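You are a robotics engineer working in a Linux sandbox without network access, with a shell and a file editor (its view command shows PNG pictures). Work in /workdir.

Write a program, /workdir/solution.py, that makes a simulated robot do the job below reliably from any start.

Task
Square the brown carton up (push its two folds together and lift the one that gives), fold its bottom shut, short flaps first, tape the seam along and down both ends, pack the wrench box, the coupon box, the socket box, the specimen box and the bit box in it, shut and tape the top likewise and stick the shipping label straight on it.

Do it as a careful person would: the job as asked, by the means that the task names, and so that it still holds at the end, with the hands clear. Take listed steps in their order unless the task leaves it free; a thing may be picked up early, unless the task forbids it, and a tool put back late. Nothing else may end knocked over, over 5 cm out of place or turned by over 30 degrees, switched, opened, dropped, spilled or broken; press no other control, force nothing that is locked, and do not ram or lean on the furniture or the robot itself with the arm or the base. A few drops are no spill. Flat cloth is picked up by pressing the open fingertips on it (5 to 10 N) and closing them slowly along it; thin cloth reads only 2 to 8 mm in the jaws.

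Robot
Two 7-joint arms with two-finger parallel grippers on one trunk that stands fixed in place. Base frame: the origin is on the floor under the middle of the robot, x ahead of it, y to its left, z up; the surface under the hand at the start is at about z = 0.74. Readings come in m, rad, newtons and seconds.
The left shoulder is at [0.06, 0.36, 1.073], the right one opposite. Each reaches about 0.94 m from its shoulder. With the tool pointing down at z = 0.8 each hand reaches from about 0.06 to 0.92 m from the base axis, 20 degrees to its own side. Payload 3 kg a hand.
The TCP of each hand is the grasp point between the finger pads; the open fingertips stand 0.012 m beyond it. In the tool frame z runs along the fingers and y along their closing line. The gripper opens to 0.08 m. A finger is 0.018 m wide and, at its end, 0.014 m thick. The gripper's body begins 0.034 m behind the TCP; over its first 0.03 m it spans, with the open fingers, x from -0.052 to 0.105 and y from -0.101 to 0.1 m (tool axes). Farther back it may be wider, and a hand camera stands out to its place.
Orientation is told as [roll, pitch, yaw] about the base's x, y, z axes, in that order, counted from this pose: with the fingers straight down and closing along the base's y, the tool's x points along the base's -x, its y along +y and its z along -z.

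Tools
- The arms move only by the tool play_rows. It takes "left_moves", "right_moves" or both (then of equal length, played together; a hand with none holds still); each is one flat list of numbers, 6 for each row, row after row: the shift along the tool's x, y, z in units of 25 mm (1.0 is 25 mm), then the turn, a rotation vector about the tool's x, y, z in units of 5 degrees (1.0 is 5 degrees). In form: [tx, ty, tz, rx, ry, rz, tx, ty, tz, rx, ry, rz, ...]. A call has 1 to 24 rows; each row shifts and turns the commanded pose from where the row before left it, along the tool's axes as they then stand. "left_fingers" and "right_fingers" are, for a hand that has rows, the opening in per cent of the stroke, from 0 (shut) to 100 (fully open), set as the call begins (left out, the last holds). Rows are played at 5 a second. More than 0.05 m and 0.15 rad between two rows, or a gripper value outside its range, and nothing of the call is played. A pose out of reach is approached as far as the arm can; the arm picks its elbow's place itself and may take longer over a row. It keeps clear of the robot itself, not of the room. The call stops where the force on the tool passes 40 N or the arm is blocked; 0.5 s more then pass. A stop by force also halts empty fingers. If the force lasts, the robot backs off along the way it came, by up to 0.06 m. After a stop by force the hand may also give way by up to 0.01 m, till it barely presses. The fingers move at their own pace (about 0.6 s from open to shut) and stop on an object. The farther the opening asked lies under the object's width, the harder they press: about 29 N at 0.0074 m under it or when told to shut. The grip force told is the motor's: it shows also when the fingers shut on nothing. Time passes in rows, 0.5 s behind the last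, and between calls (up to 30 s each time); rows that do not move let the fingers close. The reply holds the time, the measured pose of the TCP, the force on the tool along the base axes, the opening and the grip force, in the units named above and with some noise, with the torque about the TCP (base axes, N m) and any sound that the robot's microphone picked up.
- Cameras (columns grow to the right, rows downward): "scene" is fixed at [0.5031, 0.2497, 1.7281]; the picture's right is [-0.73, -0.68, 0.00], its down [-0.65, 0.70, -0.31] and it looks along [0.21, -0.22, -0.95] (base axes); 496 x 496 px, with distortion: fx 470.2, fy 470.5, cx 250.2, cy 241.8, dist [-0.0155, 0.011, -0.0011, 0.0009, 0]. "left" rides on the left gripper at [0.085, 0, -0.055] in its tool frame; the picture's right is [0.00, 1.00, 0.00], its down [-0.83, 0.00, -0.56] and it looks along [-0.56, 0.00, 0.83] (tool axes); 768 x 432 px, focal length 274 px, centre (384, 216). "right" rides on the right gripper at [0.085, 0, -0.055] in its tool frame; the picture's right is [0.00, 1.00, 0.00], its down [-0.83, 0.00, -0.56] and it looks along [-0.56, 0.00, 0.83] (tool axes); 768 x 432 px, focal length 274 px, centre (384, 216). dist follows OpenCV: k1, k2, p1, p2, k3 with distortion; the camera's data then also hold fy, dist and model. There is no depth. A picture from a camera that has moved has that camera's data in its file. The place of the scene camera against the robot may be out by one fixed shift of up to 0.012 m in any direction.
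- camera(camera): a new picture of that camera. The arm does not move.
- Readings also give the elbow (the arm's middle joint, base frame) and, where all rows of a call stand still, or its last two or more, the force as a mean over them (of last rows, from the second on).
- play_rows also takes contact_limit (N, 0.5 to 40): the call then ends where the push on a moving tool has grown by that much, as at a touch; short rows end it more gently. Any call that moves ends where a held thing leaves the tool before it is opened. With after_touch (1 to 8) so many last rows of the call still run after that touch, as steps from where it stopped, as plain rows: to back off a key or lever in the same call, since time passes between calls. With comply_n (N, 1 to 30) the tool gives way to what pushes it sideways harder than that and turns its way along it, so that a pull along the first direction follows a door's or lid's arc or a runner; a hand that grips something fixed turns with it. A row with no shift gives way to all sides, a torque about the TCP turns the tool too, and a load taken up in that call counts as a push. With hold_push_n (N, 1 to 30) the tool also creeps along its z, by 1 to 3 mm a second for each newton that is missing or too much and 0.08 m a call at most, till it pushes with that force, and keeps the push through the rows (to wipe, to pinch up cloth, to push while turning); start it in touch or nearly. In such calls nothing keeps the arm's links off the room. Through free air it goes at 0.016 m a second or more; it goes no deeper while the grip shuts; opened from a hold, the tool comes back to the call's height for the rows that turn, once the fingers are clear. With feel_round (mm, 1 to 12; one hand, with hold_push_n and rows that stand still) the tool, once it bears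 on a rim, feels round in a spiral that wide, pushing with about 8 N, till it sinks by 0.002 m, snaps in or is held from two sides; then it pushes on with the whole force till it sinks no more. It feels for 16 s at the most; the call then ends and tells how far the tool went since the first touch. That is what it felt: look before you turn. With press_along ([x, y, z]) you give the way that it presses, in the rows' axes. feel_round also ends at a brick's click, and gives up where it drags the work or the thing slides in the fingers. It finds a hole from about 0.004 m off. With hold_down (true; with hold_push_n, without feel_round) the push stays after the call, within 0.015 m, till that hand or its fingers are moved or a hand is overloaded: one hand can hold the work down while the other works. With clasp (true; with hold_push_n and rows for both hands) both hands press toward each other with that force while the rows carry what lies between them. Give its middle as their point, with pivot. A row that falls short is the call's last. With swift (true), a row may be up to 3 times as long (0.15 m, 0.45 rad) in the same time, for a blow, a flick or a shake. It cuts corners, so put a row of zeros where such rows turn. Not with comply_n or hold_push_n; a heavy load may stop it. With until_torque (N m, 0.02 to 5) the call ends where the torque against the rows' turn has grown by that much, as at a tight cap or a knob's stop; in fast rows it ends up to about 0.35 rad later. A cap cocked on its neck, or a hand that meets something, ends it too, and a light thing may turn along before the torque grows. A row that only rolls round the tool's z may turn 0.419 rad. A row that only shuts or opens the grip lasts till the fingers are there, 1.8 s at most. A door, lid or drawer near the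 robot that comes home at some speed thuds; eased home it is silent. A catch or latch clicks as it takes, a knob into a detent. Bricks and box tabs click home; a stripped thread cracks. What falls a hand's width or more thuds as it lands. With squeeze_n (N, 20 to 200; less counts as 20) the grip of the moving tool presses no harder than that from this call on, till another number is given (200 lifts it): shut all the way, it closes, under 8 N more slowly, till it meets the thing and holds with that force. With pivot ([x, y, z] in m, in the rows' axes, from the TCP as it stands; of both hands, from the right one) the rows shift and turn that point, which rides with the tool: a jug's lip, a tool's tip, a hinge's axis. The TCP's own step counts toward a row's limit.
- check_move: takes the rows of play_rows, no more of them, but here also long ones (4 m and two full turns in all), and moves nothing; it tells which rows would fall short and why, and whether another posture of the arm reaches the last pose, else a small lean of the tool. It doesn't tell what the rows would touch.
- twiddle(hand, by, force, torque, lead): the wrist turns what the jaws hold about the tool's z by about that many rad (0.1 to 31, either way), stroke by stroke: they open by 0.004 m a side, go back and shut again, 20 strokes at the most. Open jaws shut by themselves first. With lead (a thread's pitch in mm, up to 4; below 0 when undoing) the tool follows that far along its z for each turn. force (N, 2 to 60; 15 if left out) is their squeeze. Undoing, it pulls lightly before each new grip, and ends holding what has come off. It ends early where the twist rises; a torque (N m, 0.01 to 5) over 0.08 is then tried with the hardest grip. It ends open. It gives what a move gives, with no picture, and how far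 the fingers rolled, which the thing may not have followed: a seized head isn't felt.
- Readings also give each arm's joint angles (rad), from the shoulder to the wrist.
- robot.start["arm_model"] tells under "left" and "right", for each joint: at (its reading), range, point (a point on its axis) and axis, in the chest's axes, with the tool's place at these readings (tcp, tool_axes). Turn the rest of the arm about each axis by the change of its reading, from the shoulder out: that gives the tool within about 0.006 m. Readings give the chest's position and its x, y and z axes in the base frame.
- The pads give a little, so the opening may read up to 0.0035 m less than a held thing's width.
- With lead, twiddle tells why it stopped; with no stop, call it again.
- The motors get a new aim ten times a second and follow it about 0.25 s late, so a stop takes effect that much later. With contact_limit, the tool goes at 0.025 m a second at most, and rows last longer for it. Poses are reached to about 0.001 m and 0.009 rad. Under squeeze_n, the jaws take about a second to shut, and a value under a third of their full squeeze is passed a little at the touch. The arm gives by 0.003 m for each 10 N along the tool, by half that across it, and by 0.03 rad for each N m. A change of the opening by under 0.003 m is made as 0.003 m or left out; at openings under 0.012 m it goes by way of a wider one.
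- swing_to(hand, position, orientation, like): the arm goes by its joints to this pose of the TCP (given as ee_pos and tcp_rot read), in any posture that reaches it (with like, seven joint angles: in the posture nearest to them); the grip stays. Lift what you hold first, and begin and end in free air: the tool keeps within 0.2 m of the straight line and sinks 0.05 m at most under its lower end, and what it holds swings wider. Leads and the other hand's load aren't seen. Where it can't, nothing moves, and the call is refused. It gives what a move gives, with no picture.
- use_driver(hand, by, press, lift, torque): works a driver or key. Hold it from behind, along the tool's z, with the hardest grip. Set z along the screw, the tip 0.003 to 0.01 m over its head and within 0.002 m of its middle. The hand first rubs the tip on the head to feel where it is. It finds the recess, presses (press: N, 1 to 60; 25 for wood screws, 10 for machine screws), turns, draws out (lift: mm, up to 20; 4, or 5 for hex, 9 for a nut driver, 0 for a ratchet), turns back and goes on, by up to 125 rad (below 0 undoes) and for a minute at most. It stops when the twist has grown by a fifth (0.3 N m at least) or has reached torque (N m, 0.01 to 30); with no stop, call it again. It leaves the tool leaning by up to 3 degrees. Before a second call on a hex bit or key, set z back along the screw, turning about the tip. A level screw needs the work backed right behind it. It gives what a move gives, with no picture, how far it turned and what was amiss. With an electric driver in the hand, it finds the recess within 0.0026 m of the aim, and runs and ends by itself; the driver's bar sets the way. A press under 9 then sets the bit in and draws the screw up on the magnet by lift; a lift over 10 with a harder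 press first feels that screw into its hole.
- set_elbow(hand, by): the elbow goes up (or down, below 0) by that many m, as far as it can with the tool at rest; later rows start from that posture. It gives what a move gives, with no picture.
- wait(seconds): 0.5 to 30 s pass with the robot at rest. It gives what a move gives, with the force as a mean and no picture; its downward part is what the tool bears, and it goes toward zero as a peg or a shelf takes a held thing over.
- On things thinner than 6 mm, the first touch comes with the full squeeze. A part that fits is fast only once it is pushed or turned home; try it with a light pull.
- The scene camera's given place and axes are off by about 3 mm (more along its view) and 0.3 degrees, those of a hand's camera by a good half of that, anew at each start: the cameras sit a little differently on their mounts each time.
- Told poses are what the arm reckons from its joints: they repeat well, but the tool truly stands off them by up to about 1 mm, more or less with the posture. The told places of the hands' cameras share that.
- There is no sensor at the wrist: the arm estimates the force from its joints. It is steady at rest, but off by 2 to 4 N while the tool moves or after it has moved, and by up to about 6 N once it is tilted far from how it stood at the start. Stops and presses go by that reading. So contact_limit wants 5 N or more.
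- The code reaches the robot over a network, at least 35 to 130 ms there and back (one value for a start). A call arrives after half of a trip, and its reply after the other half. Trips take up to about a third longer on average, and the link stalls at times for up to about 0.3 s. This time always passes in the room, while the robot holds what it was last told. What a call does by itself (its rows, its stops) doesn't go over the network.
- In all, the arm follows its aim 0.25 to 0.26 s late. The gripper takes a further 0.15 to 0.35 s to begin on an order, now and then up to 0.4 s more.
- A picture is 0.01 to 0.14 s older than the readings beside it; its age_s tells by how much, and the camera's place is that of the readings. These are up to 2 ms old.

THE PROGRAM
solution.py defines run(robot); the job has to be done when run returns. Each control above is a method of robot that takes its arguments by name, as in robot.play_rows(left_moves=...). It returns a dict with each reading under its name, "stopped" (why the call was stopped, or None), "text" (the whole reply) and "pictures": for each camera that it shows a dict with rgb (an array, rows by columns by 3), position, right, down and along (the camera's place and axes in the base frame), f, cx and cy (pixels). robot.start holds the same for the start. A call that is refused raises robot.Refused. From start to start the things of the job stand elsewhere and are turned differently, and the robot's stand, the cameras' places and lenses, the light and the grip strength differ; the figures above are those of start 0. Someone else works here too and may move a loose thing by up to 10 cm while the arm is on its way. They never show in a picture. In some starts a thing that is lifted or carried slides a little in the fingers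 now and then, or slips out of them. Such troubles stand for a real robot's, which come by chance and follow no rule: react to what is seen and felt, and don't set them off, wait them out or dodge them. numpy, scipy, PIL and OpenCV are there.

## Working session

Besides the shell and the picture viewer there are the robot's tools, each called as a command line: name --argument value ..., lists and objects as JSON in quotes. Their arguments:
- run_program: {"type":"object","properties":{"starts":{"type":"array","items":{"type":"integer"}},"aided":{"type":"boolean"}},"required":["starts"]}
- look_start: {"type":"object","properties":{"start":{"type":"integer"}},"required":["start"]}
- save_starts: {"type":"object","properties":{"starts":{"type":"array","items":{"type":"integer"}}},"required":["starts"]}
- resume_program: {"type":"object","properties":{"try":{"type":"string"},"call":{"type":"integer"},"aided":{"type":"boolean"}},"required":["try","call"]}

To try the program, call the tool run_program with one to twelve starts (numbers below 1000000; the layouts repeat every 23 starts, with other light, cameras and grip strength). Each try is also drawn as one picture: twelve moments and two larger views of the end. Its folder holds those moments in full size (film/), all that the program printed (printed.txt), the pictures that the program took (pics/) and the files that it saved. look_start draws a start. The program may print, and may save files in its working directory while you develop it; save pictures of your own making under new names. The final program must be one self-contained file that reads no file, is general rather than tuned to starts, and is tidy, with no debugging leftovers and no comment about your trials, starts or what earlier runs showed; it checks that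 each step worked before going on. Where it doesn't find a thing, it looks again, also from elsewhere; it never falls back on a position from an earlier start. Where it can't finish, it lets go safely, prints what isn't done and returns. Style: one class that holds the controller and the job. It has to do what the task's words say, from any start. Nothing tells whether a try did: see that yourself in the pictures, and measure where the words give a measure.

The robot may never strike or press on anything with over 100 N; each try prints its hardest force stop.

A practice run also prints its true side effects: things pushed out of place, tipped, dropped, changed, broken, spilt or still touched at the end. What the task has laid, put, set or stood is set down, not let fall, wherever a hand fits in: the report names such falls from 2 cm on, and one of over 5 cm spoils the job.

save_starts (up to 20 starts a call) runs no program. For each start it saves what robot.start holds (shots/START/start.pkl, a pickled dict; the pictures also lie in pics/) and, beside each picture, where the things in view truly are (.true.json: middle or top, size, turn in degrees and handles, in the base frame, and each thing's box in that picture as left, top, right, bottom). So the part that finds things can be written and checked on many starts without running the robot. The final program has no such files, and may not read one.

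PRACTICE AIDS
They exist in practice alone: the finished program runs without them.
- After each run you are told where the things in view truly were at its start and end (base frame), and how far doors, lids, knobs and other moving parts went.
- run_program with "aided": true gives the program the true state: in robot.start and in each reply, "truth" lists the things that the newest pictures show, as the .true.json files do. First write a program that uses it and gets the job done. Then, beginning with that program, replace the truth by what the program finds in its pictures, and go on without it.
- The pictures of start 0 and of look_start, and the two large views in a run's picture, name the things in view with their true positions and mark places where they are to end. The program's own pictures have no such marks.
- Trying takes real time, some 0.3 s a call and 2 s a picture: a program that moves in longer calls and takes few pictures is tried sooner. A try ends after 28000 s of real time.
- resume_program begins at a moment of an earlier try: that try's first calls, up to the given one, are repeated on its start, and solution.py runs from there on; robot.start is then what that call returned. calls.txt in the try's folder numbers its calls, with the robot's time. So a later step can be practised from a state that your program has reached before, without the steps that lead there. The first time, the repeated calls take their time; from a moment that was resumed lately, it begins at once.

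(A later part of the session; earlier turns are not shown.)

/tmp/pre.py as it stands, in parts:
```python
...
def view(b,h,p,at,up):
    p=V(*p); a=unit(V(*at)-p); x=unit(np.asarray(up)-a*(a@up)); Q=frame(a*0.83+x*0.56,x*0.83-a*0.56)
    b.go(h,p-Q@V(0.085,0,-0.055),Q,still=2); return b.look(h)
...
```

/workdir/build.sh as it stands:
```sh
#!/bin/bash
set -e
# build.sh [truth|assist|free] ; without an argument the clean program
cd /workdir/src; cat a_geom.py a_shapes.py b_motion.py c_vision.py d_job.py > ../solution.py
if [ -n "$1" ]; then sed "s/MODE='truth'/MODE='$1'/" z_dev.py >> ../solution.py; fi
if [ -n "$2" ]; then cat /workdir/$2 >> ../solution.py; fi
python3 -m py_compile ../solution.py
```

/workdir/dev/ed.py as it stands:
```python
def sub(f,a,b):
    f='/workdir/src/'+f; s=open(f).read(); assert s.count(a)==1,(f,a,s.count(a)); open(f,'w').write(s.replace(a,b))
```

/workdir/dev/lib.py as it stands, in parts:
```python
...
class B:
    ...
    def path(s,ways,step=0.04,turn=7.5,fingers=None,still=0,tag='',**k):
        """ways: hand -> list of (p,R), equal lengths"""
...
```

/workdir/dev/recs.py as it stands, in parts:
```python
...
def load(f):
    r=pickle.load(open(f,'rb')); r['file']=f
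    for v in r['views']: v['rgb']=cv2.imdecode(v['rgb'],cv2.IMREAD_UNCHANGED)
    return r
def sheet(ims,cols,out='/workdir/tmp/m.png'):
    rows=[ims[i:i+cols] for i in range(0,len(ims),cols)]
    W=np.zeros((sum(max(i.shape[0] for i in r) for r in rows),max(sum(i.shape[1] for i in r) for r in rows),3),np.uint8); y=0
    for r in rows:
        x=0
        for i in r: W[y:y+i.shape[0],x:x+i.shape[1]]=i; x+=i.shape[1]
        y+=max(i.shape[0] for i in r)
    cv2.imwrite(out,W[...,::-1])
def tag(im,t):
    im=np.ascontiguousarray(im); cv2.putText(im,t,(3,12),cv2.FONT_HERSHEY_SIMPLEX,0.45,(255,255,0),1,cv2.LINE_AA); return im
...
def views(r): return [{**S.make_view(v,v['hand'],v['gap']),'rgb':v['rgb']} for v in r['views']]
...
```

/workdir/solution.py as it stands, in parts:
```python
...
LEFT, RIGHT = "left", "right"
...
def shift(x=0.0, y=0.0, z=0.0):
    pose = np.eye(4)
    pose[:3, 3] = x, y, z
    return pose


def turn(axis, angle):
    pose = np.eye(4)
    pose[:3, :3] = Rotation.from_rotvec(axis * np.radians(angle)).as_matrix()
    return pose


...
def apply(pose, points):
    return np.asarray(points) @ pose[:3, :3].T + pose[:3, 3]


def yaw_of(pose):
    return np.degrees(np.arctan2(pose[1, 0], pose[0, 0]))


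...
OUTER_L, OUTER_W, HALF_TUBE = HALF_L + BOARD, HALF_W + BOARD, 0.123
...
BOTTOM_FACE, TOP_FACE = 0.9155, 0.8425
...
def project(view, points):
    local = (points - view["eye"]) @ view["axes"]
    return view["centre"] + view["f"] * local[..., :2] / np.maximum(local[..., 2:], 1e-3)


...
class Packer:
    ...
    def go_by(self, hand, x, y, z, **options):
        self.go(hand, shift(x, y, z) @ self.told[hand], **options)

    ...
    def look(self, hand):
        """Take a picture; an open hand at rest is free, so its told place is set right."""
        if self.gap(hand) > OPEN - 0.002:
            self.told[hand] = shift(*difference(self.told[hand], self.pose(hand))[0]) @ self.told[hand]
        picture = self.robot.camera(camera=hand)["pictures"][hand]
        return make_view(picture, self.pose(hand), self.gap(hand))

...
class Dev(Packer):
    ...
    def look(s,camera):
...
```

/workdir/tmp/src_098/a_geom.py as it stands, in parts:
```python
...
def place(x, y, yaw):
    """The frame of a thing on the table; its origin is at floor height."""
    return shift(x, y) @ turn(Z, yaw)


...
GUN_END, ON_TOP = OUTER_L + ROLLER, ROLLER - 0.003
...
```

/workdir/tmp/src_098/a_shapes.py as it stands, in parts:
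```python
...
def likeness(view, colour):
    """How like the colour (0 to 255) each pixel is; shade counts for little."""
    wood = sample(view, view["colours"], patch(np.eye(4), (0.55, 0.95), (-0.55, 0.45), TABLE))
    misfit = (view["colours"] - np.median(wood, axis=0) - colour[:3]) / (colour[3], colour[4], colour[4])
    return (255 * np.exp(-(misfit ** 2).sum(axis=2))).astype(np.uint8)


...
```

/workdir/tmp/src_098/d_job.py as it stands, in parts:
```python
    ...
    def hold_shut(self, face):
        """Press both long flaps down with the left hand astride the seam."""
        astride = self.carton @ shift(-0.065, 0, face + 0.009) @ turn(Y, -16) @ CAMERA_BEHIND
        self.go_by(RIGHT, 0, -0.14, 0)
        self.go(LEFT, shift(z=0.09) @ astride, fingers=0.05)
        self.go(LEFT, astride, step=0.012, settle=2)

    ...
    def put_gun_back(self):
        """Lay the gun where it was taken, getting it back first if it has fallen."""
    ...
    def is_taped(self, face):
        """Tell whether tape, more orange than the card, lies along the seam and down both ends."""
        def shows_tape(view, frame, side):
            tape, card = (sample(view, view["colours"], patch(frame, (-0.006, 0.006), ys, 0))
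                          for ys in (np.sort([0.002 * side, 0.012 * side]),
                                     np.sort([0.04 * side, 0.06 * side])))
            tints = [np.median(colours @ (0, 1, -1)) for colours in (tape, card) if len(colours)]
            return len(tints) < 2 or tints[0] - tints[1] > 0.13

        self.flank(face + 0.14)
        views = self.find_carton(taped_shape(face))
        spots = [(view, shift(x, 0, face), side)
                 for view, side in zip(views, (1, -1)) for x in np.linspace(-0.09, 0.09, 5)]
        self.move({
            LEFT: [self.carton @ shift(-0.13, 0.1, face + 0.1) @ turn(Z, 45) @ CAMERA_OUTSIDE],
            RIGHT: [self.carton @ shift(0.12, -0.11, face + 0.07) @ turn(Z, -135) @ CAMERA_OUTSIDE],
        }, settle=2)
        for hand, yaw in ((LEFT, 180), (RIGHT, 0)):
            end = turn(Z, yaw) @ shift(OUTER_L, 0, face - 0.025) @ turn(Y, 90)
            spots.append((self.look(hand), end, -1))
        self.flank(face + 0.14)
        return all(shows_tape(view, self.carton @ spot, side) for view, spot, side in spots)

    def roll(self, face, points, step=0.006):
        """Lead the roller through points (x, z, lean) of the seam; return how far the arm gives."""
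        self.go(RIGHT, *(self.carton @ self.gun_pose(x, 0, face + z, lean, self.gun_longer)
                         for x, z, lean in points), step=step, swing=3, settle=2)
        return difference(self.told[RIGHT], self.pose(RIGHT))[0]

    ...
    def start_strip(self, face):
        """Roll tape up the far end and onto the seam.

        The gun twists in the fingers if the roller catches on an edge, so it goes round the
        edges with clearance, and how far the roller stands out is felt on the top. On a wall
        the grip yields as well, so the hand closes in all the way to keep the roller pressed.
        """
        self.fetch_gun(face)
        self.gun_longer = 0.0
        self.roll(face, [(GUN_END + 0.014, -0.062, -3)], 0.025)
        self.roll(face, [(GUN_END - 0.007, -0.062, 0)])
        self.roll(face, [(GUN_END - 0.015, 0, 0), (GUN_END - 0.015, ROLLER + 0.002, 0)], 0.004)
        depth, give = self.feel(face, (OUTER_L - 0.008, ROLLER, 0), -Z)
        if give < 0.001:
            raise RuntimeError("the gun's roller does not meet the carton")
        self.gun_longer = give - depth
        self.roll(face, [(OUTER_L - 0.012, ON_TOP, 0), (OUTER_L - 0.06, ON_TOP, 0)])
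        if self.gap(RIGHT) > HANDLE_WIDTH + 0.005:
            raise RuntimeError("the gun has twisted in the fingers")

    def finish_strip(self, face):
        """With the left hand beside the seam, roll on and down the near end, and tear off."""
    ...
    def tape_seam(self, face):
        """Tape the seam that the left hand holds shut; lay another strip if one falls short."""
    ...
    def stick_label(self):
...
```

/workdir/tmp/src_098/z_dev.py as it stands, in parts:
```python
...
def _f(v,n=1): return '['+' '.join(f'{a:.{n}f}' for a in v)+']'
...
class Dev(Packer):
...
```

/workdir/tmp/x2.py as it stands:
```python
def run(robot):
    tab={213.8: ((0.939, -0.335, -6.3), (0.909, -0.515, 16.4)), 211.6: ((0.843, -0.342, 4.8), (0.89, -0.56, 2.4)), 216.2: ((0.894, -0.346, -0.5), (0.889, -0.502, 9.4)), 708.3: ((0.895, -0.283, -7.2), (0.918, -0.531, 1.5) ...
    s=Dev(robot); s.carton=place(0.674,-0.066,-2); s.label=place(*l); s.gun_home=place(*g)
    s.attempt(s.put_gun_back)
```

View /workdir/tmp/m.png

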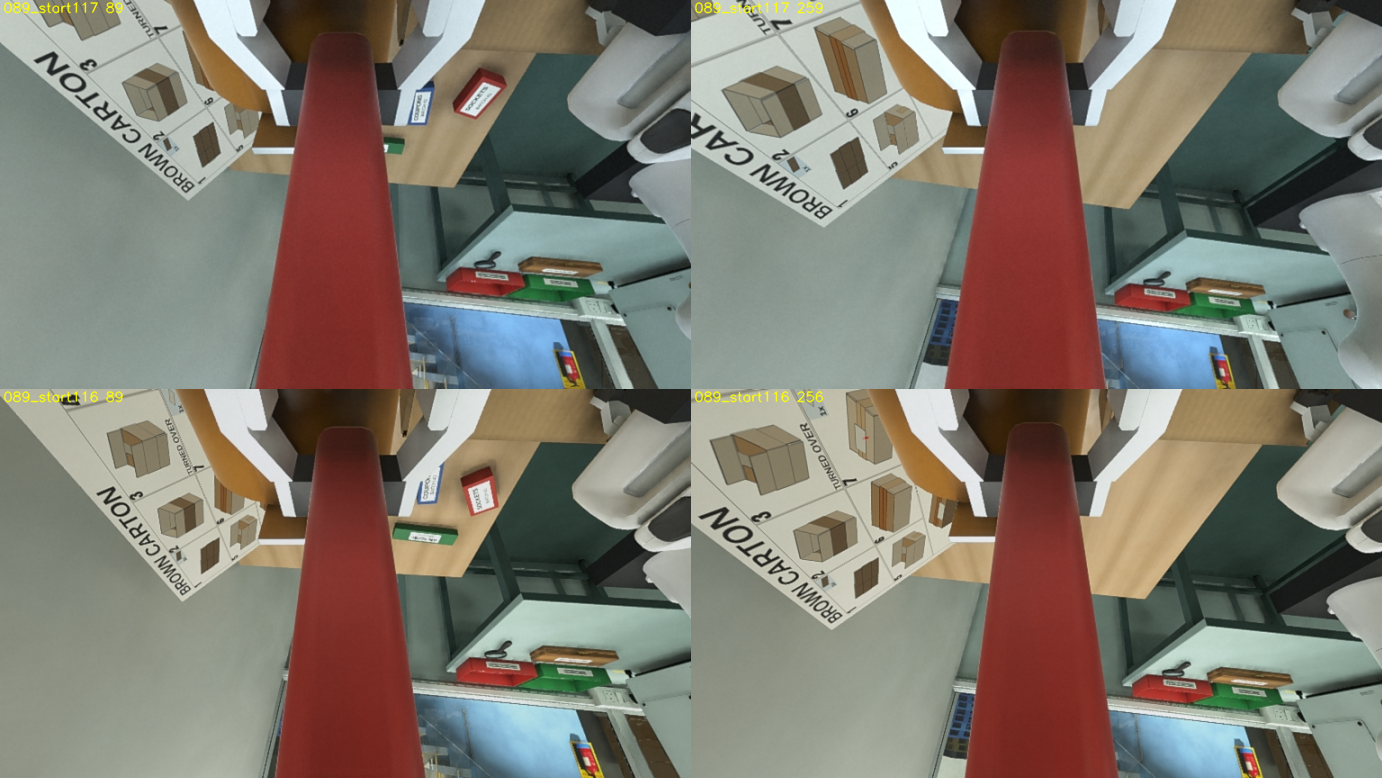

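```bash
cd /workdir && cat > tmp/t3.py <<'E'
# large rectified views of the far end: t3.py RUN...
import sys,glob; sys.path.insert(0,'/workdir/dev')
from recs import *
from solution import *
ims=[]
for d in sorted(sum([glob.glob('runs/'+a+'*') for a in sys.argv[1:]],[])):
    fs=sorted(glob.glob(d+'/look*is_taped*.pkl'))
    for k in range(0,len(fs)-3,4):
        rs=[load(f) for f in fs[k+2:k+4]]; vs=[views(r)[0] for r in rs]; C=rs[1]['carton']; face=BOTTOM_FACE if vs[0]['eye'][2]>1.03 else TOP_FACE
        if face>0.9: continue
        v=vs[1]
        c=project(v,apply(C,(OUTER_L,0,face-0.04))).astype(int)
        im=np.pad(v['rgb'],((200,200),(200,200),(0,0)))[c[1]+200-90:c[1]+200+90,c[0]+200-110:c[0]+200+110][::-1,::-1]
        im=np.clip(im*(130/np.median(im[...,0])),0,255).astype(np.uint8)
        ims.append(tag(cv2.resize(im,None,fx=2.2,fy=2.2,interpolation=cv2.INTER_CUBIC),d[14:]))
sheet(ims,3)
E
python3 tmp/t3.py 089_start115 089_start116 089_start117 089_start118 089_start123 089_start124; grep "heard" runs/089_start116/log.txt | sed 's/ q\[[^]]*\]//' | cut -c1-170
```

```text
92 start_strip:1215 218s r e[0.8 0.7 -0.3] F[-1 1 1] g21.8/27 heard: rip, rip
94 start_strip:1216 221s r e[0.9 -0.1 3.6] F[1 2 10] g21.8/27 heard: rip
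95 start_strip:1220 224s r e[1.1 -0.2 2.2] F[2 1 10] g21.8/27 heard: rip, rip
100 finish_strip:1231 237s r e[0.8 0.5 3.4] F[1 0 12] g21.8/27 heard: rip, rip, rip, rip
101 finish_strip:1231 242s r e[0.6 -0.0 1.7] F[3 1 7] g21.8/27 heard: rip, rip, rip
105 finish_strip:1234 252s r e[-0.8 1.0 0.7] F[-5 2 3] g21.8/27 heard: rip
106 finish_strip:1236 255s r e[-1.1 0.3 0.7] F[-4 2 3] g22.1/27 heard: rip
107 finish_strip:1238 260s r e[0.7 0.3 1.7] F[-0 1 2] g21.8/27 heard: snap
258 start_strip:1214 584s r e[2.6 -0.1 -0.9] F[3 1 1] g21.8/27 heard: rip
259 start_strip:1215 589s r e[1.5 0.6 -1.1] F[1 1 2] g21.8/27 heard: snap, rip, rip
261 start_strip:1216 592s r e[1.5 0.8 2.1] F[0 2 9] g21.8/27 heard: rip
262 start_strip:1220 595s r e[1.3 0.6 2.3] F[2 1 11] g21.8/27 heard: rip
267 finish_strip:1231 608s r e[1.8 0.8 3.2] F[2 1 14] g21.8/27 heard: rip, rip, rip
268 finish_strip:1231 613s r e[1.0 0.9 1.2] F[1 0 8] g21.8/27 heard: rip, rip, rip, rip
269 finish_strip:1232 618s r e[-0.9 0.8 -1.5] F[-2 1 3] g21.8/27 heard: rip
272 finish_strip:1234 623s r e[-1.6 1.3 -1.5] F[-7 0 3] g22.6/27 heard: rip
273 finish_strip:1236 626s r e[-1.5 0.4 -0.9] F[-6 2 3] g22.9/27 heard: rip, snap, rip
274 finish_strip:1238 631s r e[0.2 0.8 -0.8] F[-1 1 1] g22.1/26 heard: snap
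```

View /workdir/tmp/m.png

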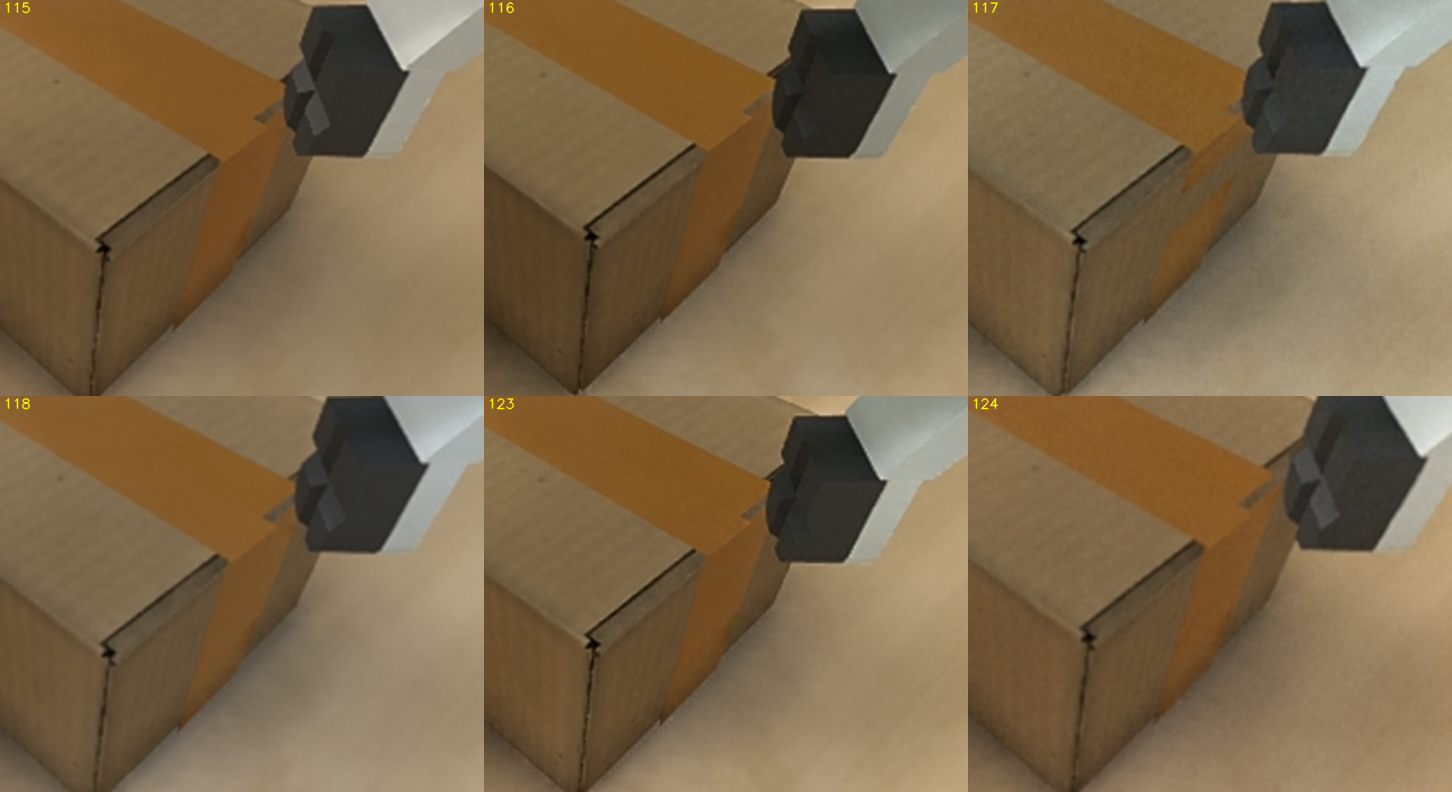

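```bash
cd /workdir && cat dev/g2.py; for d in runs/089_*; do echo -n "$d: "; grep -E "snap" $d/log.txt | awk '{printf "%s ",$2}'; echo; done; sed -n 250,262p runs/089_start116/calls.txt | cut -c1-120; python3 - <<'E'
import sys; sys.path.insert(0,'/workdir/dev')
from recs import *
from solution import *
r=load('runs/089_start116/look_256_fetch_gun.pkl'); C=r['carton']; print(C[:2,3],yaw_of(C), r['gun'][:2,3],yaw_of(r['gun']))
E
```

```text
import re,sys,glob
tab={}
for a in sys.argv[2:]:
    run,call=a.split(':'); st=run.split('start')[1]
    t=open(glob.glob(f'/workdir/runs/0[68][89]_start{st}/log.txt')[0]).read()
    g=lambda k:tuple(map(float,re.search(k+r' ok (?:\[[ \d]+\] )+\[([\d.]+) ([-\d.]+)\] ([-\d.]+)',t).groups()))
    clock=float(re.search(rf'^{call} ([\d.]+) s',open(f'/workdir/runs/{run}/calls.txt').read(),re.M).group(1))
    tab[clock]=(g('label'),g('gun'))
print(tab)
open('/workdir/tmp/x2.py','w').write(f'''def run(robot):
    tab={tab}; l,g=tab[min(tab,key=lambda c:abs(c-robot.start['clock']))]
    s=Dev(robot); s.carton=place(0.674,-0.066,-2); s.label=place(*l); s.gun_home=place(*g)
    s.attempt(s.put_gun_back)
''')
runs/089_start115: finish_strip:1238 start_strip:1215 finish_strip:1236 finish_strip:1238 
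runs/089_start116: finish_strip:1238 start_strip:1215 finish_strip:1236 finish_strip:1238 
runs/089_start117: finish_strip:1238 finish_strip:1236 finish_strip:1238 
runs/089_start118: finish_strip:1238 start_strip:1215 finish_strip:1236 finish_strip:1238 
runs/089_start119: finish_strip:1238 start_strip:1215 finish_strip:1236 finish_strip:1238 
runs/089_start120: finish_strip:1238 start_strip:1215 finish_strip:1236 finish_strip:1238 
runs/089_start121: 
runs/089_start122: finish_strip:1238 start_strip:1215 finish_strip:1236 finish_strip:1238 
runs/089_start123: finish_strip:1238 start_strip:1215 finish_strip:1236 finish_strip:1238 
runs/089_start124: finish_strip:1238 start_strip:1215 finish_strip:1236 finish_strip:1238 
runs/089_start125: finish_strip:1238 start_strip:1215 finish_strip:1236 finish_strip:1238 
runs/089_start126: finish_strip:1238 start_strip:1215 finish_strip:1236 finish_strip:1238 
250 566.9 s play_rows
251 569.0 s play_rows
252 569.1 s camera
253 573.2 s play_rows
254 578.6 s play_rows
255 579.6 s play_rows
256 579.6 s camera
257 582.1 s play_rows
258 583.6 s play_rows
259 589.4 s play_rows
260 590.8 s play_rows
261 592.2 s play_rows
262 594.9 s play_rows
[ 0.68   -0.0645] 1.317516449903328 [ 0.92157057 -0.5290613 ] 2.4462203879992437
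```

```bash
cd /workdir && cat > tmp/x2.py <<'E'
def run(robot):
    s=Dev(robot); s.carton=place(0.68,-0.0645,1.3175); face=TOP_FACE
    def r(*p,step=0.006):
        e=s.roll(face,[p],step); print(_f(np.array(p[:2])*1e3,0),_f(e*1e3),_f(s.reading['right_contact_force'],0),[l for l in s.reading['text'].split('\n') if 'heard' in l])
    r(GUN_END+0.014,-0.062,-3,step=0.025)
    for d in (0.006,0.002,-0.001,-0.004,-0.007): r(GUN_END+d,-0.062,0)
    for z in np.arange(-0.058,0.001,0.004): r(GUN_END+np.interp(z,(-0.062,0),(-0.007,-0.015)),z,0)
E
./build.sh dev tmp/x2.py
```

```text
(no output)
```

resume_program --try "089_start116" --call 256

```text
start 116: the program ran to its end; ended at 606 s after 21 calls; force stops 0; side effects: sp carton back top is still touched; sp carton front top is still touched; sp gun is still touched; picture: runs/099_start116/film.png
truly, at the start (base frame, m): brown carton middle [0.737, -0.024, 0.742], turned -96.0 degrees; wrench box middle [0.685, 0.309, 0.751], turned -6.0 degrees; brown carton inside top [0.695, -0.02, 0.818], turned -96.0 degrees; coupon box middle [0.706, 0.167, 0.752], turned -84.0 degrees; socket box middle [0.604, 0.187, 0.756], turned -60.0 degrees; specimen box middle [0.796, 0.221, 0.755], turned -93.0 degrees; bit box middle [0.884, 0.154, 0.754], turned -110.0 degrees; shipping label middle [0.898, -0.281, 0.815], turned -98.0 degrees; brown carton back bottom flap middle [0.636, -0.164, 0.751], turned to 0.0 degrees (shut 90.0, open 0.0); brown carton back wall middle [0.722, -0.173, 0.751], turned to 178.0 degrees (shut 90.0, open 0.0); brown carton front bottom flap middle [0.651, -0.015, 0.742], turned to 0.0 degrees (shut 90.0, open 0.0); brown carton left bottom flap middle [0.658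, 0.014, 0.748], turned to 0.0 degrees (shut 90.0, open 0.0); brown carton back top flap middle [0.808, -0.182, 0.751], turned to 0.0 degrees (shut 90.0, open 0.0); brown carton left wall middle [0.74, 0.006, 0.748], turned to 2.0 degrees (shut 90.0, open 0.0); brown carton front top flap middle [0.823, -0.033, 0.742], turned to 0.0 degrees (shut 90.0, open 0.0); brown carton left top flap middle [0.822, -0.002, 0.748], turned to 0.0 degrees (shut 90.0, open 0.0)
truly, at the end (base frame, m): brown carton middle [0.67, 0.013, 0.79], turned 2.0 degrees; wrench box middle [0.695, -0.091, 0.758], turned 2.0 degrees; brown carton inside top [0.672, -0.064, 0.748], turned 2.0 degrees; coupon box middle [0.63, -0.04, 0.759], turned -176.0 degrees; socket box middle [0.721, -0.043, 0.763], turned 3.0 degrees; specimen box middle [0.665, -0.092, 0.784], turned -178.0 degrees; bit box middle [0.719, -0.05, 0.793], turned -75.0 degrees; shipping label middle [0.898, -0.281, 0.815], turned -98.0 degrees; brown carton left top flap middle [0.606, -0.065, 0.834], turned to 89.7 degrees (shut 90.0, open 0.0); red tape gun middle [0.837, -0.061, 0.981], turned 2.0 degrees; brown carton left wall middle [0.568, -0.067, 0.79], turned to 88.1 degrees (shut 90.0, open 0.0); brown carton front top flap middle [0.671, -0.025, 0.839], turned to 89.1 degrees (shut 90.0, open 0.0); brown carton back top flap middle [0.678, -0.102, 0.839], turned to 88.4 degrees (shut 90.0, open 0.0); brown carton left bottom flap middle [0.606, -0.065, 0.745], turned to 89.7 degrees (shut 90.0, open 0.0); brown carton back wall middle [0.679, -0.141, 0.79], turned to 91.9 degrees (shut 90.0, open 0.0); brown carton front bottom flap middle [0.671, -0.025, 0.742], turned to 90.0 degrees (shut 90.0, open 0.0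)
truly, parts that move: brown carton back bottom flap turns from 90 (shut) to 0 (open) degrees: 0 at the start, -2.2 to 90.4 on the way, 90 at the end; brown carton back wall turns from 90 (shut) to 0 (open) degrees: 178 at the start, 45 to 178 on the way, 91.9 at the end; brown carton front bottom flap turns from 90 (shut) to 0 (open) degrees: 0 at the start, 0 to 90.4 on the way, 90 at the end; brown carton left bottom flap turns from 90 (shut) to 0 (open) degrees: 0 at the start, 0 to 151 on the way, 89.7 at the end; brown carton back top flap turns from 90 (shut) to 0 (open) degrees: 0 at the start, -143.1 to 90 on the way, 88.4 at the end; brown carton left wall turns from 90 (shut) to 0 (open) degrees: 2 at the start, 2 to 135 on the way, 88.1 at the end; brown carton front top flap turns from 90 (shut) to 0 (open) degrees: 0 at the start, -143.2 to 89.9 on the way, 89.1 at the end; brown carton left top flap turns from 90 (shut) to 0 (open) degrees: 0 at the start, 0 to 113.5 on the way, 89.7 at the end
[134 -62] [-0.4 -0.5 -0.6] [2 1 3] []
[126 -62] [-0.5 -0.0 -0.6] [0 1 2] []
[122 -62] [-1.2 -0.3 -0.3] [1 1 2] []
[120 -62] [-1.2 -0.1 -0.9] [0 1 2] []
[116 -62] [-0.6 -0.3 -0.3] [3 1 3] []
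[113 -62] [-0.3 -0.7 0.1] [5 2 2] ['heard: rip']
[113 -58] [0.1 -0.2 -0.1] [6 1 2] ['heard: rip']
[112 -54] [0.1 -0.6 0.4] [6 2 2] []
[112 -50] [-0.0 -0.8 -0.2] [5 1 1] []
[111 -46] [0.4 -0.4 -0.5] [5 1 1] ['heard: snap, rip']
[111 -42] [0.4 -0.5 0.2] [5 2 0] []
[110 -38] [0.7 -0.4 -0.2] [6 2 1] ['heard: rip']
[110 -34] [0.7 -0.8 -0.3] [5 2 2] []
[109 -30] [0.1 -0.4 0.6] [5 1 1] []
[109 -26] [0.5 -0.4 -0.2] [5 1 1] []
[108 -22] [0.6 -0.6 0.0] [5 2 1] []
[108 -18] [0.1 -0.7 0.7] [5 1 1] ['heard: rip']
[107 -14] [0.6 -0.4 -0.4] [5 1 1] []
[107 -10] [0.6 -0.9 -0.3] [5 1 0] []
[106 -6] [0.3 -0.7 0.3] [6 2 1] []
[106 -2] [0.6 -0.9 0.9] [5 2 2] []
```

```bash
cd /workdir && python3 - <<'E'
import sys; sys.path.insert(0,'/workdir/dev')
from recs import *
from solution import *
r=load('runs/089_start117/look_259_fetch_gun.pkl'); C=r['carton']; print(C[:2,3],yaw_of(C), r['gun'][:2,3],yaw_of(r['gun']))
open('tmp/x2.py','w').write(f'''def run(robot):
    s=Dev(robot); s.carton=place({C[0,3]},{C[1,3]},{yaw_of(C)}); face=TOP_FACE
    def r(*p,step=0.006):
        e=s.roll(face,[p],step); print(_f(np.array(p[:2])*1e3,0),_f(e*1e3),_f(s.reading['right_contact_force'],1),_f(s.reading['right_wrist_torque'],2),_f(s.reading['left_contact_force'],0),[l for l in s.reading['text'].split('\\n') if 'heard' in l])
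    r(GUN_END+0.014,-0.062,-3,step=0.025)
    for d in (0.006,0.002,-0.001,-0.004,-0.007): r(GUN_END+d,-0.062,0)
    for z in np.arange(-0.058,0.001,0.004): r(GUN_END+np.interp(z,(-0.062,0),(-0.007,-0.015)),z,0)
''')
E
./build.sh dev tmp/x2.py
```

```text
[ 0.672 -0.067] 4.830905108801439 [ 0.91636964 -0.5355365 ] 6.0243246298573805
```

resume_program --try "089_start117" --call 259

```text
start 117: the program ran to its end; ended at 626 s after 21 calls; force stops 0; side effects: sp carton back top is still touched; sp carton front top is still touched; sp gun is still touched; picture: runs/100_start117/film.png
truly, at the start (base frame, m): brown carton middle [0.676, -0.018, 0.742], turned -89.0 degrees; wrench box middle [0.793, 0.32, 0.751], turned -2.0 degrees; brown carton inside top [0.634, -0.019, 0.818], turned -89.0 degrees; coupon box middle [0.707, 0.199, 0.752], turned -85.0 degrees; socket box middle [0.605, 0.168, 0.756], turned -106.0 degrees; specimen box middle [0.782, 0.198, 0.755], turned -104.0 degrees; bit box middle [0.899, 0.223, 0.754], turned -78.0 degrees; shipping label middle [0.863, -0.309, 0.815], turned -90.0 degrees; brown carton back bottom flap middle [0.594, -0.17, 0.751], turned to 0.0 degrees (shut 90.0, open 0.0); brown carton back wall middle [0.68, -0.168, 0.751], turned to 178.0 degrees (shut 90.0, open 0.0); brown carton back top flap middle [0.766, -0.166, 0.751], turned to 0.0 degrees (shut 90.0, open 0.0); brown carton front bottom flap middle [0.59, -0.02, 0.742], turned to 0.0 degrees (shut 90.0, open 0.0); brown carton left bottom flap middle [0.593, 0.01, 0.748], turned to 0.0 degrees (shut 90.0, open 0.0); brown carton left wall middle [0.676, 0.012, 0.748], turned to 2.0 degrees (shut 90.0, open 0.0);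 label feeder middle [0.896, -0.308, 0.777], turned -90.0 degrees; brown carton front top flap middle [0.763, -0.016, 0.742], turned to 0.0 degrees (shut 90.0, open 0.0)
truly, at the end (base frame, m): brown carton middle [0.657, 0.01, 0.79], turned 5.0 degrees; wrench box middle [0.689, -0.093, 0.758], turned 6.0 degrees; brown carton inside top [0.664, -0.067, 0.748], turned 5.0 degrees; coupon box middle [0.619, -0.046, 0.759], turned -173.0 degrees; socket box middle [0.71, -0.043, 0.763], turned 6.0 degrees; specimen box middle [0.656, -0.096, 0.784], turned -176.0 degrees; bit box middle [0.704, -0.041, 0.803], turned 98.0 degrees; shipping label middle [0.863, -0.309, 0.815], turned -90.0 degrees; brown carton left top flap middle [0.599, -0.071, 0.834], turned to 89.7 degrees (shut 90.0, open 0.0); red tape gun middle [0.83, -0.055, 0.981], turned 10.0 degrees; brown carton left wall middle [0.561, -0.077, 0.79], turned to 87.4 degrees (shut 90.0, open 0.0); brown carton front top flap middle [0.661, -0.028, 0.838], turned to 90.0 degrees (shut 90.0, open 0.0); brown carton back top flap middle [0.675, -0.105, 0.838], turned to 89.7 degrees (shut 90.0, open 0.0); brown carton left bottom flap middle [0.599, -0.071, 0.745], turned to 89.7 degrees (shut 90.0, open 0.0); brown carton back wall middle [0.678, -0.143, 0.79], turned to 92.6 degrees (shut 90.0, open 0.0); brown carton front bottom flap middle [0.661, -0.028, 0.742], turned to 90.0 degrees (shut 90.0, open 0.0)
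truly, parts that move: brown carton back bottom flap turns from 90 (shut) to 0 (open) degrees: 0 at the start, -2.2 to 90.3 on the way, 90 at the end; brown carton back wall turns from 90 (shut) to 0 (open) degrees: 178 at the start, 45 to 178 on the way, 92.6 at the end; brown carton back top flap turns from 90 (shut) to 0 (open) degrees: 0 at the start, -146.6 to 90 on the way, 89.7 at the end; brown carton front bottom flap turns from 90 (shut) to 0 (open) degrees: 0 at the start, 0 to 90.4 on the way, 90 at the end; brown carton left bottom flap turns from 90 (shut) to 0 (open) degrees: 0 at the start, 0 to 151.8 on the way, 89.7 at the end; brown carton left wall turns from 90 (shut) to 0 (open) degrees: 2 at the start, 2 to 135 on the way, 87.4 at the end; brown carton front top flap turns from 90 (shut) to 0 (open) degrees: 0 at the start, -140 to 90 on the way, 90 at the end; brown carton left top flap turns from 90 (shut) to 0 (open) degrees: 0 at the start, 0 to 116 on the way, 89.7 at the end
[134 -62] [0.6 -0.5 -0.3] [1.1 2.4 -5.4] [0.11 -0.16 0.42] [-2 4 8] []
[126 -62] [0.2 -0.8 0.0] [1.6 3.1 -4.5] [-0.07 -0.24 0.49] [-2 3 8] []
[122 -62] [0.3 -0.7 -0.5] [1.4 3.6 -4.9] [0.03 -0.27 0.51] [-2 4 8] []
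[120 -62] [0.5 -0.3 -0.2] [1.4 3.7 -5.9] [0.15 -0.35 0.52] [-2 3 8] []
[116 -62] [1.0 -0.5 -0.1] [3.0 3.3 -5.3] [0.08 -0.76 0.56] [-1 3 8] []
[113 -62] [0.9 -0.9 -1.0] [5.3 4.0 -5.4] [0.18 -0.95 0.67] [-2 3 8] ['heard: rip']
[113 -58] [0.8 -0.2 0.3] [5.1 3.4 -4.2] [0.14 -1.02 0.60] [-2 4 8] []
[112 -54] [1.1 -0.7 -0.4] [3.5 3.8 -5.1] [0.15 -0.96 0.46] [-2 3 8] ['heard: rip']
[112 -50] [1.3 -0.6 -0.1] [5.3 3.2 -5.9] [0.34 -0.89 0.57] [-2 4 8] []
[111 -46] [1.3 -0.4 -0.5] [5.6 3.2 -4.7] [0.13 -0.93 0.60] [-2 4 8] ['heard: snap, rip']
[111 -42] [1.2 -0.8 -0.9] [4.9 3.4 -3.7] [0.02 -0.99 0.49] [-2 4 8] []
[110 -38] [1.3 -0.8 -0.1] [4.9 3.1 -3.6] [-0.04 -0.97 0.49] [-2 4 9] []
[110 -34] [1.2 -0.8 -0.4] [5.0 3.3 -3.8] [-0.06 -1.02 0.42] [-2 4 8] ['heard: rip']
[109 -30] [1.2 -0.7 -0.1] [5.2 3.9 -3.0] [-0.13 -1.06 0.48] [-2 4 9] []
[109 -26] [1.3 -0.5 -0.1] [5.5 4.0 -4.0] [-0.06 -1.02 0.59] [-2 4 8] []
[108 -22] [1.8 -0.7 -0.6] [5.3 2.8 -3.7] [-0.01 -1.02 0.49] [-2 4 9] []
[108 -18] [1.8 -0.8 0.0] [5.8 2.3 -4.1] [0.09 -0.95 0.52] [-2 4 9] ['heard: rip']
[107 -14] [2.0 -0.8 -0.5] [5.9 1.9 -5.4] [0.14 -0.96 0.53] [-2 3 8] []
[107 -10] [2.3 -1.0 0.0] [4.6 2.8 -3.5] [0.01 -0.93 0.45] [-2 4 8] []
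[106 -6] [1.4 -0.9 -0.6] [5.4 2.4 -4.9] [0.09 -0.99 0.46] [-2 3 9] []
[106 -2] [1.7 -1.0 0.4] [5.7 3.3 -3.4] [-0.04 -0.95 0.47] [-2 3 8] []
```

```bash
cd /workdir && python3 - <<'E'
import sys; sys.path.insert(0,'dev')
from ed import sub
sub('d_job.py','''            end = turn(Z, yaw) @ shift(OUTER_L, 0, face - 0.025) @ turn(Y, 90)
            spots.append((self.look(hand), end, -1))
''','''            view, end = self.look(hand), turn(Z, yaw) @ shift(OUTER_L, 0, face) @ turn(Y, 90)
            spots += [(view, end @ shift(down), -1) for down in (0.025, 0.035)]
''')
sub('d_job.py','[(GUN_END - 0.007, -0.062, 0)]','[(GUN_END - 0.009, -0.062, 0)]')
sub('a_shapes.py','''    misfit = (view["colours"] - np.median(wood, axis=0) - colour[:3]) / (colour[3], colour[4], colour[4])
''','''    misfit = (view["colours"] - np.median(wood, axis=0) - colour[:3]) / np.take(colour, (3, 4, 4))
''')
from recs import *
from solution import *
r=load('runs/089_start117/look_259_fetch_gun.pkl'); C=r['carton']
P=lambda F:f'place({F[0,3]},{F[1,3]},{yaw_of(F)})'
open('tmp/x2.py','w').write(f'''def run(robot):
    s=Dev(robot); s.carton={P(C)}; s.gun=s.gun_home={P(r['gun'])}; s.label={P(r['label'])}; face=TOP_FACE
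    s.told[LEFT]=shift(z=-0.0024)@s.told[LEFT]
    s.fetch_gun=lambda f:None
    s.start_strip(face); del s.fetch_gun
    s.finish_strip(face); s.go_by(LEFT, 0, 0, 0.02); s.go_by(LEFT, 0, 0.1, 0.08); s.put_gun_back()
    print('taped',s.is_taped(face))
    s.hold_shut(face); s.tape_seam(face); s.stick_label(); print('done')
''')
E
./build.sh dev tmp/x2.py
```

```text
(no output)
```

resume_program --try "089_start117" --call 259

```text
start 117: the program ran to its end; ended at 879 s after 131 calls; force stops 0; side effects: none; picture: runs/101_start117/film.png
truly, at the start (base frame, m): brown carton middle [0.676, -0.018, 0.742], turned -89.0 degrees; wrench box middle [0.793, 0.32, 0.751], turned -2.0 degrees; brown carton inside top [0.634, -0.019, 0.818], turned -89.0 degrees; coupon box middle [0.707, 0.199, 0.752], turned -85.0 degrees; socket box middle [0.605, 0.168, 0.756], turned -106.0 degrees; specimen box middle [0.782, 0.198, 0.755], turned -104.0 degrees; bit box middle [0.899, 0.223, 0.754], turned -78.0 degrees; shipping label middle [0.863, -0.309, 0.815], turned -90.0 degrees; brown carton back bottom flap middle [0.594, -0.17, 0.751], turned to 0.0 degrees (shut 90.0, open 0.0); brown carton back wall middle [0.68, -0.168, 0.751], turned to 178.0 degrees (shut 90.0, open 0.0); brown carton back top flap middle [0.766, -0.166, 0.751], turned to 0.0 degrees (shut 90.0, open 0.0); brown carton front bottom flap middle [0.59, -0.02, 0.742], turned to 0.0 degrees (shut 90.0, open 0.0); brown carton left bottom flap middle [0.593, 0.01, 0.748], turned to 0.0 degrees (shut 90.0, open 0.0); brown carton left wall middle [0.676, 0.012, 0.748], turned to 2.0 degrees (shut 90.0, open 0.0); label feeder middle [0.896, -0.308, 0.777], turned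 -90.0 degrees; brown carton front top flap middle [0.763, -0.016, 0.742], turned to 0.0 degrees (shut 90.0, open 0.0)
truly, at the end (base frame, m): brown carton middle [0.658, 0.01, 0.79], turned 5.0 degrees; shipping label middle [0.661, -0.028, 0.84], turned -84.0 degrees; brown carton front top flap middle [0.661, -0.028, 0.838], turned to 90.1 degrees (shut 90.0, open 0.0); brown carton back top flap middle [0.675, -0.105, 0.838], turned to 90.0 degrees (shut 90.0, open 0.0); brown carton back wall middle [0.678, -0.143, 0.79], turned to 92.5 degrees (shut 90.0, open 0.0); brown carton right top flap middle [0.736, -0.062, 0.834], turned to 89.8 degrees (shut 90.0, open 0.0); brown carton left top flap middle [0.599, -0.071, 0.834], turned to 89.8 degrees (shut 90.0, open 0.0); brown carton right wall middle [0.774, -0.057, 0.79], turned to 87.5 degrees (shut 90.0, open 0.0); brown carton left wall middle [0.562, -0.077, 0.79], turned to 87.5 degrees (shut 90.0, open 0.0); label feeder middle [0.896, -0.308, 0.777], turned -90.0 degrees; red tape gun middle [0.778, -0.501, 0.769], turned 7.0 degrees; leaflet middle [1.078, 0.019, 0.873], turned -83.0 degrees
truly, parts that move: brown carton back bottom flap turns from 90 (shut) to 0 (open) degrees: 0 at the start, 0 to 90 on the way, 90 at the end; brown carton back wall turns from 90 (shut) to 0 (open) degrees: 178 at the start, 92.5 to 178 on the way, 92.5 at the end; brown carton back top flap turns from 90 (shut) to 0 (open) degrees: 0 at the start, 0 to 90.3 on the way, 90 at the end; brown carton front bottom flap turns from 90 (shut) to 0 (open) degrees: 0 at the start, 0 to 0 on the way, 0 at the end; brown carton left bottom flap turns from 90 (shut) to 0 (open) degrees: 0 at the start, 0 to 0 on the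 way, 0 at the end; brown carton left wall turns from 90 (shut) to 0 (open) degrees: 2 at the start, 2 to 87.5 on the way, 87.5 at the end; brown carton front top flap turns from 90 (shut) to 0 (open) degrees: 0 at the start, 0 to 90.3 on the way, 90.1 at the end; brown carton left top flap turns from 90 (shut) to 0 (open) degrees: 89.7 at the start, 89.7 to 90 on the way, 89.8 at the end
feel 2/2.1 feel 5/1.8 G21; taped True
m [39 163] m [39 168] feel 2/5.5 feel 8/1.7 G21; 107 take_label:1545 label NOT FOUND [20 68 1]
111 touch:532 stopped in row 10 (right hand): the force on the tool changed by as much as was asked; the
label [39 82] [-4 36] 0.4; label [34 63] [-1 39] 0.7; done
```

```bash
cd /workdir && rm -rf tmp/src_101 && cp -r src tmp/src_101 && ./build.sh dev
```

```text
(no output)
```

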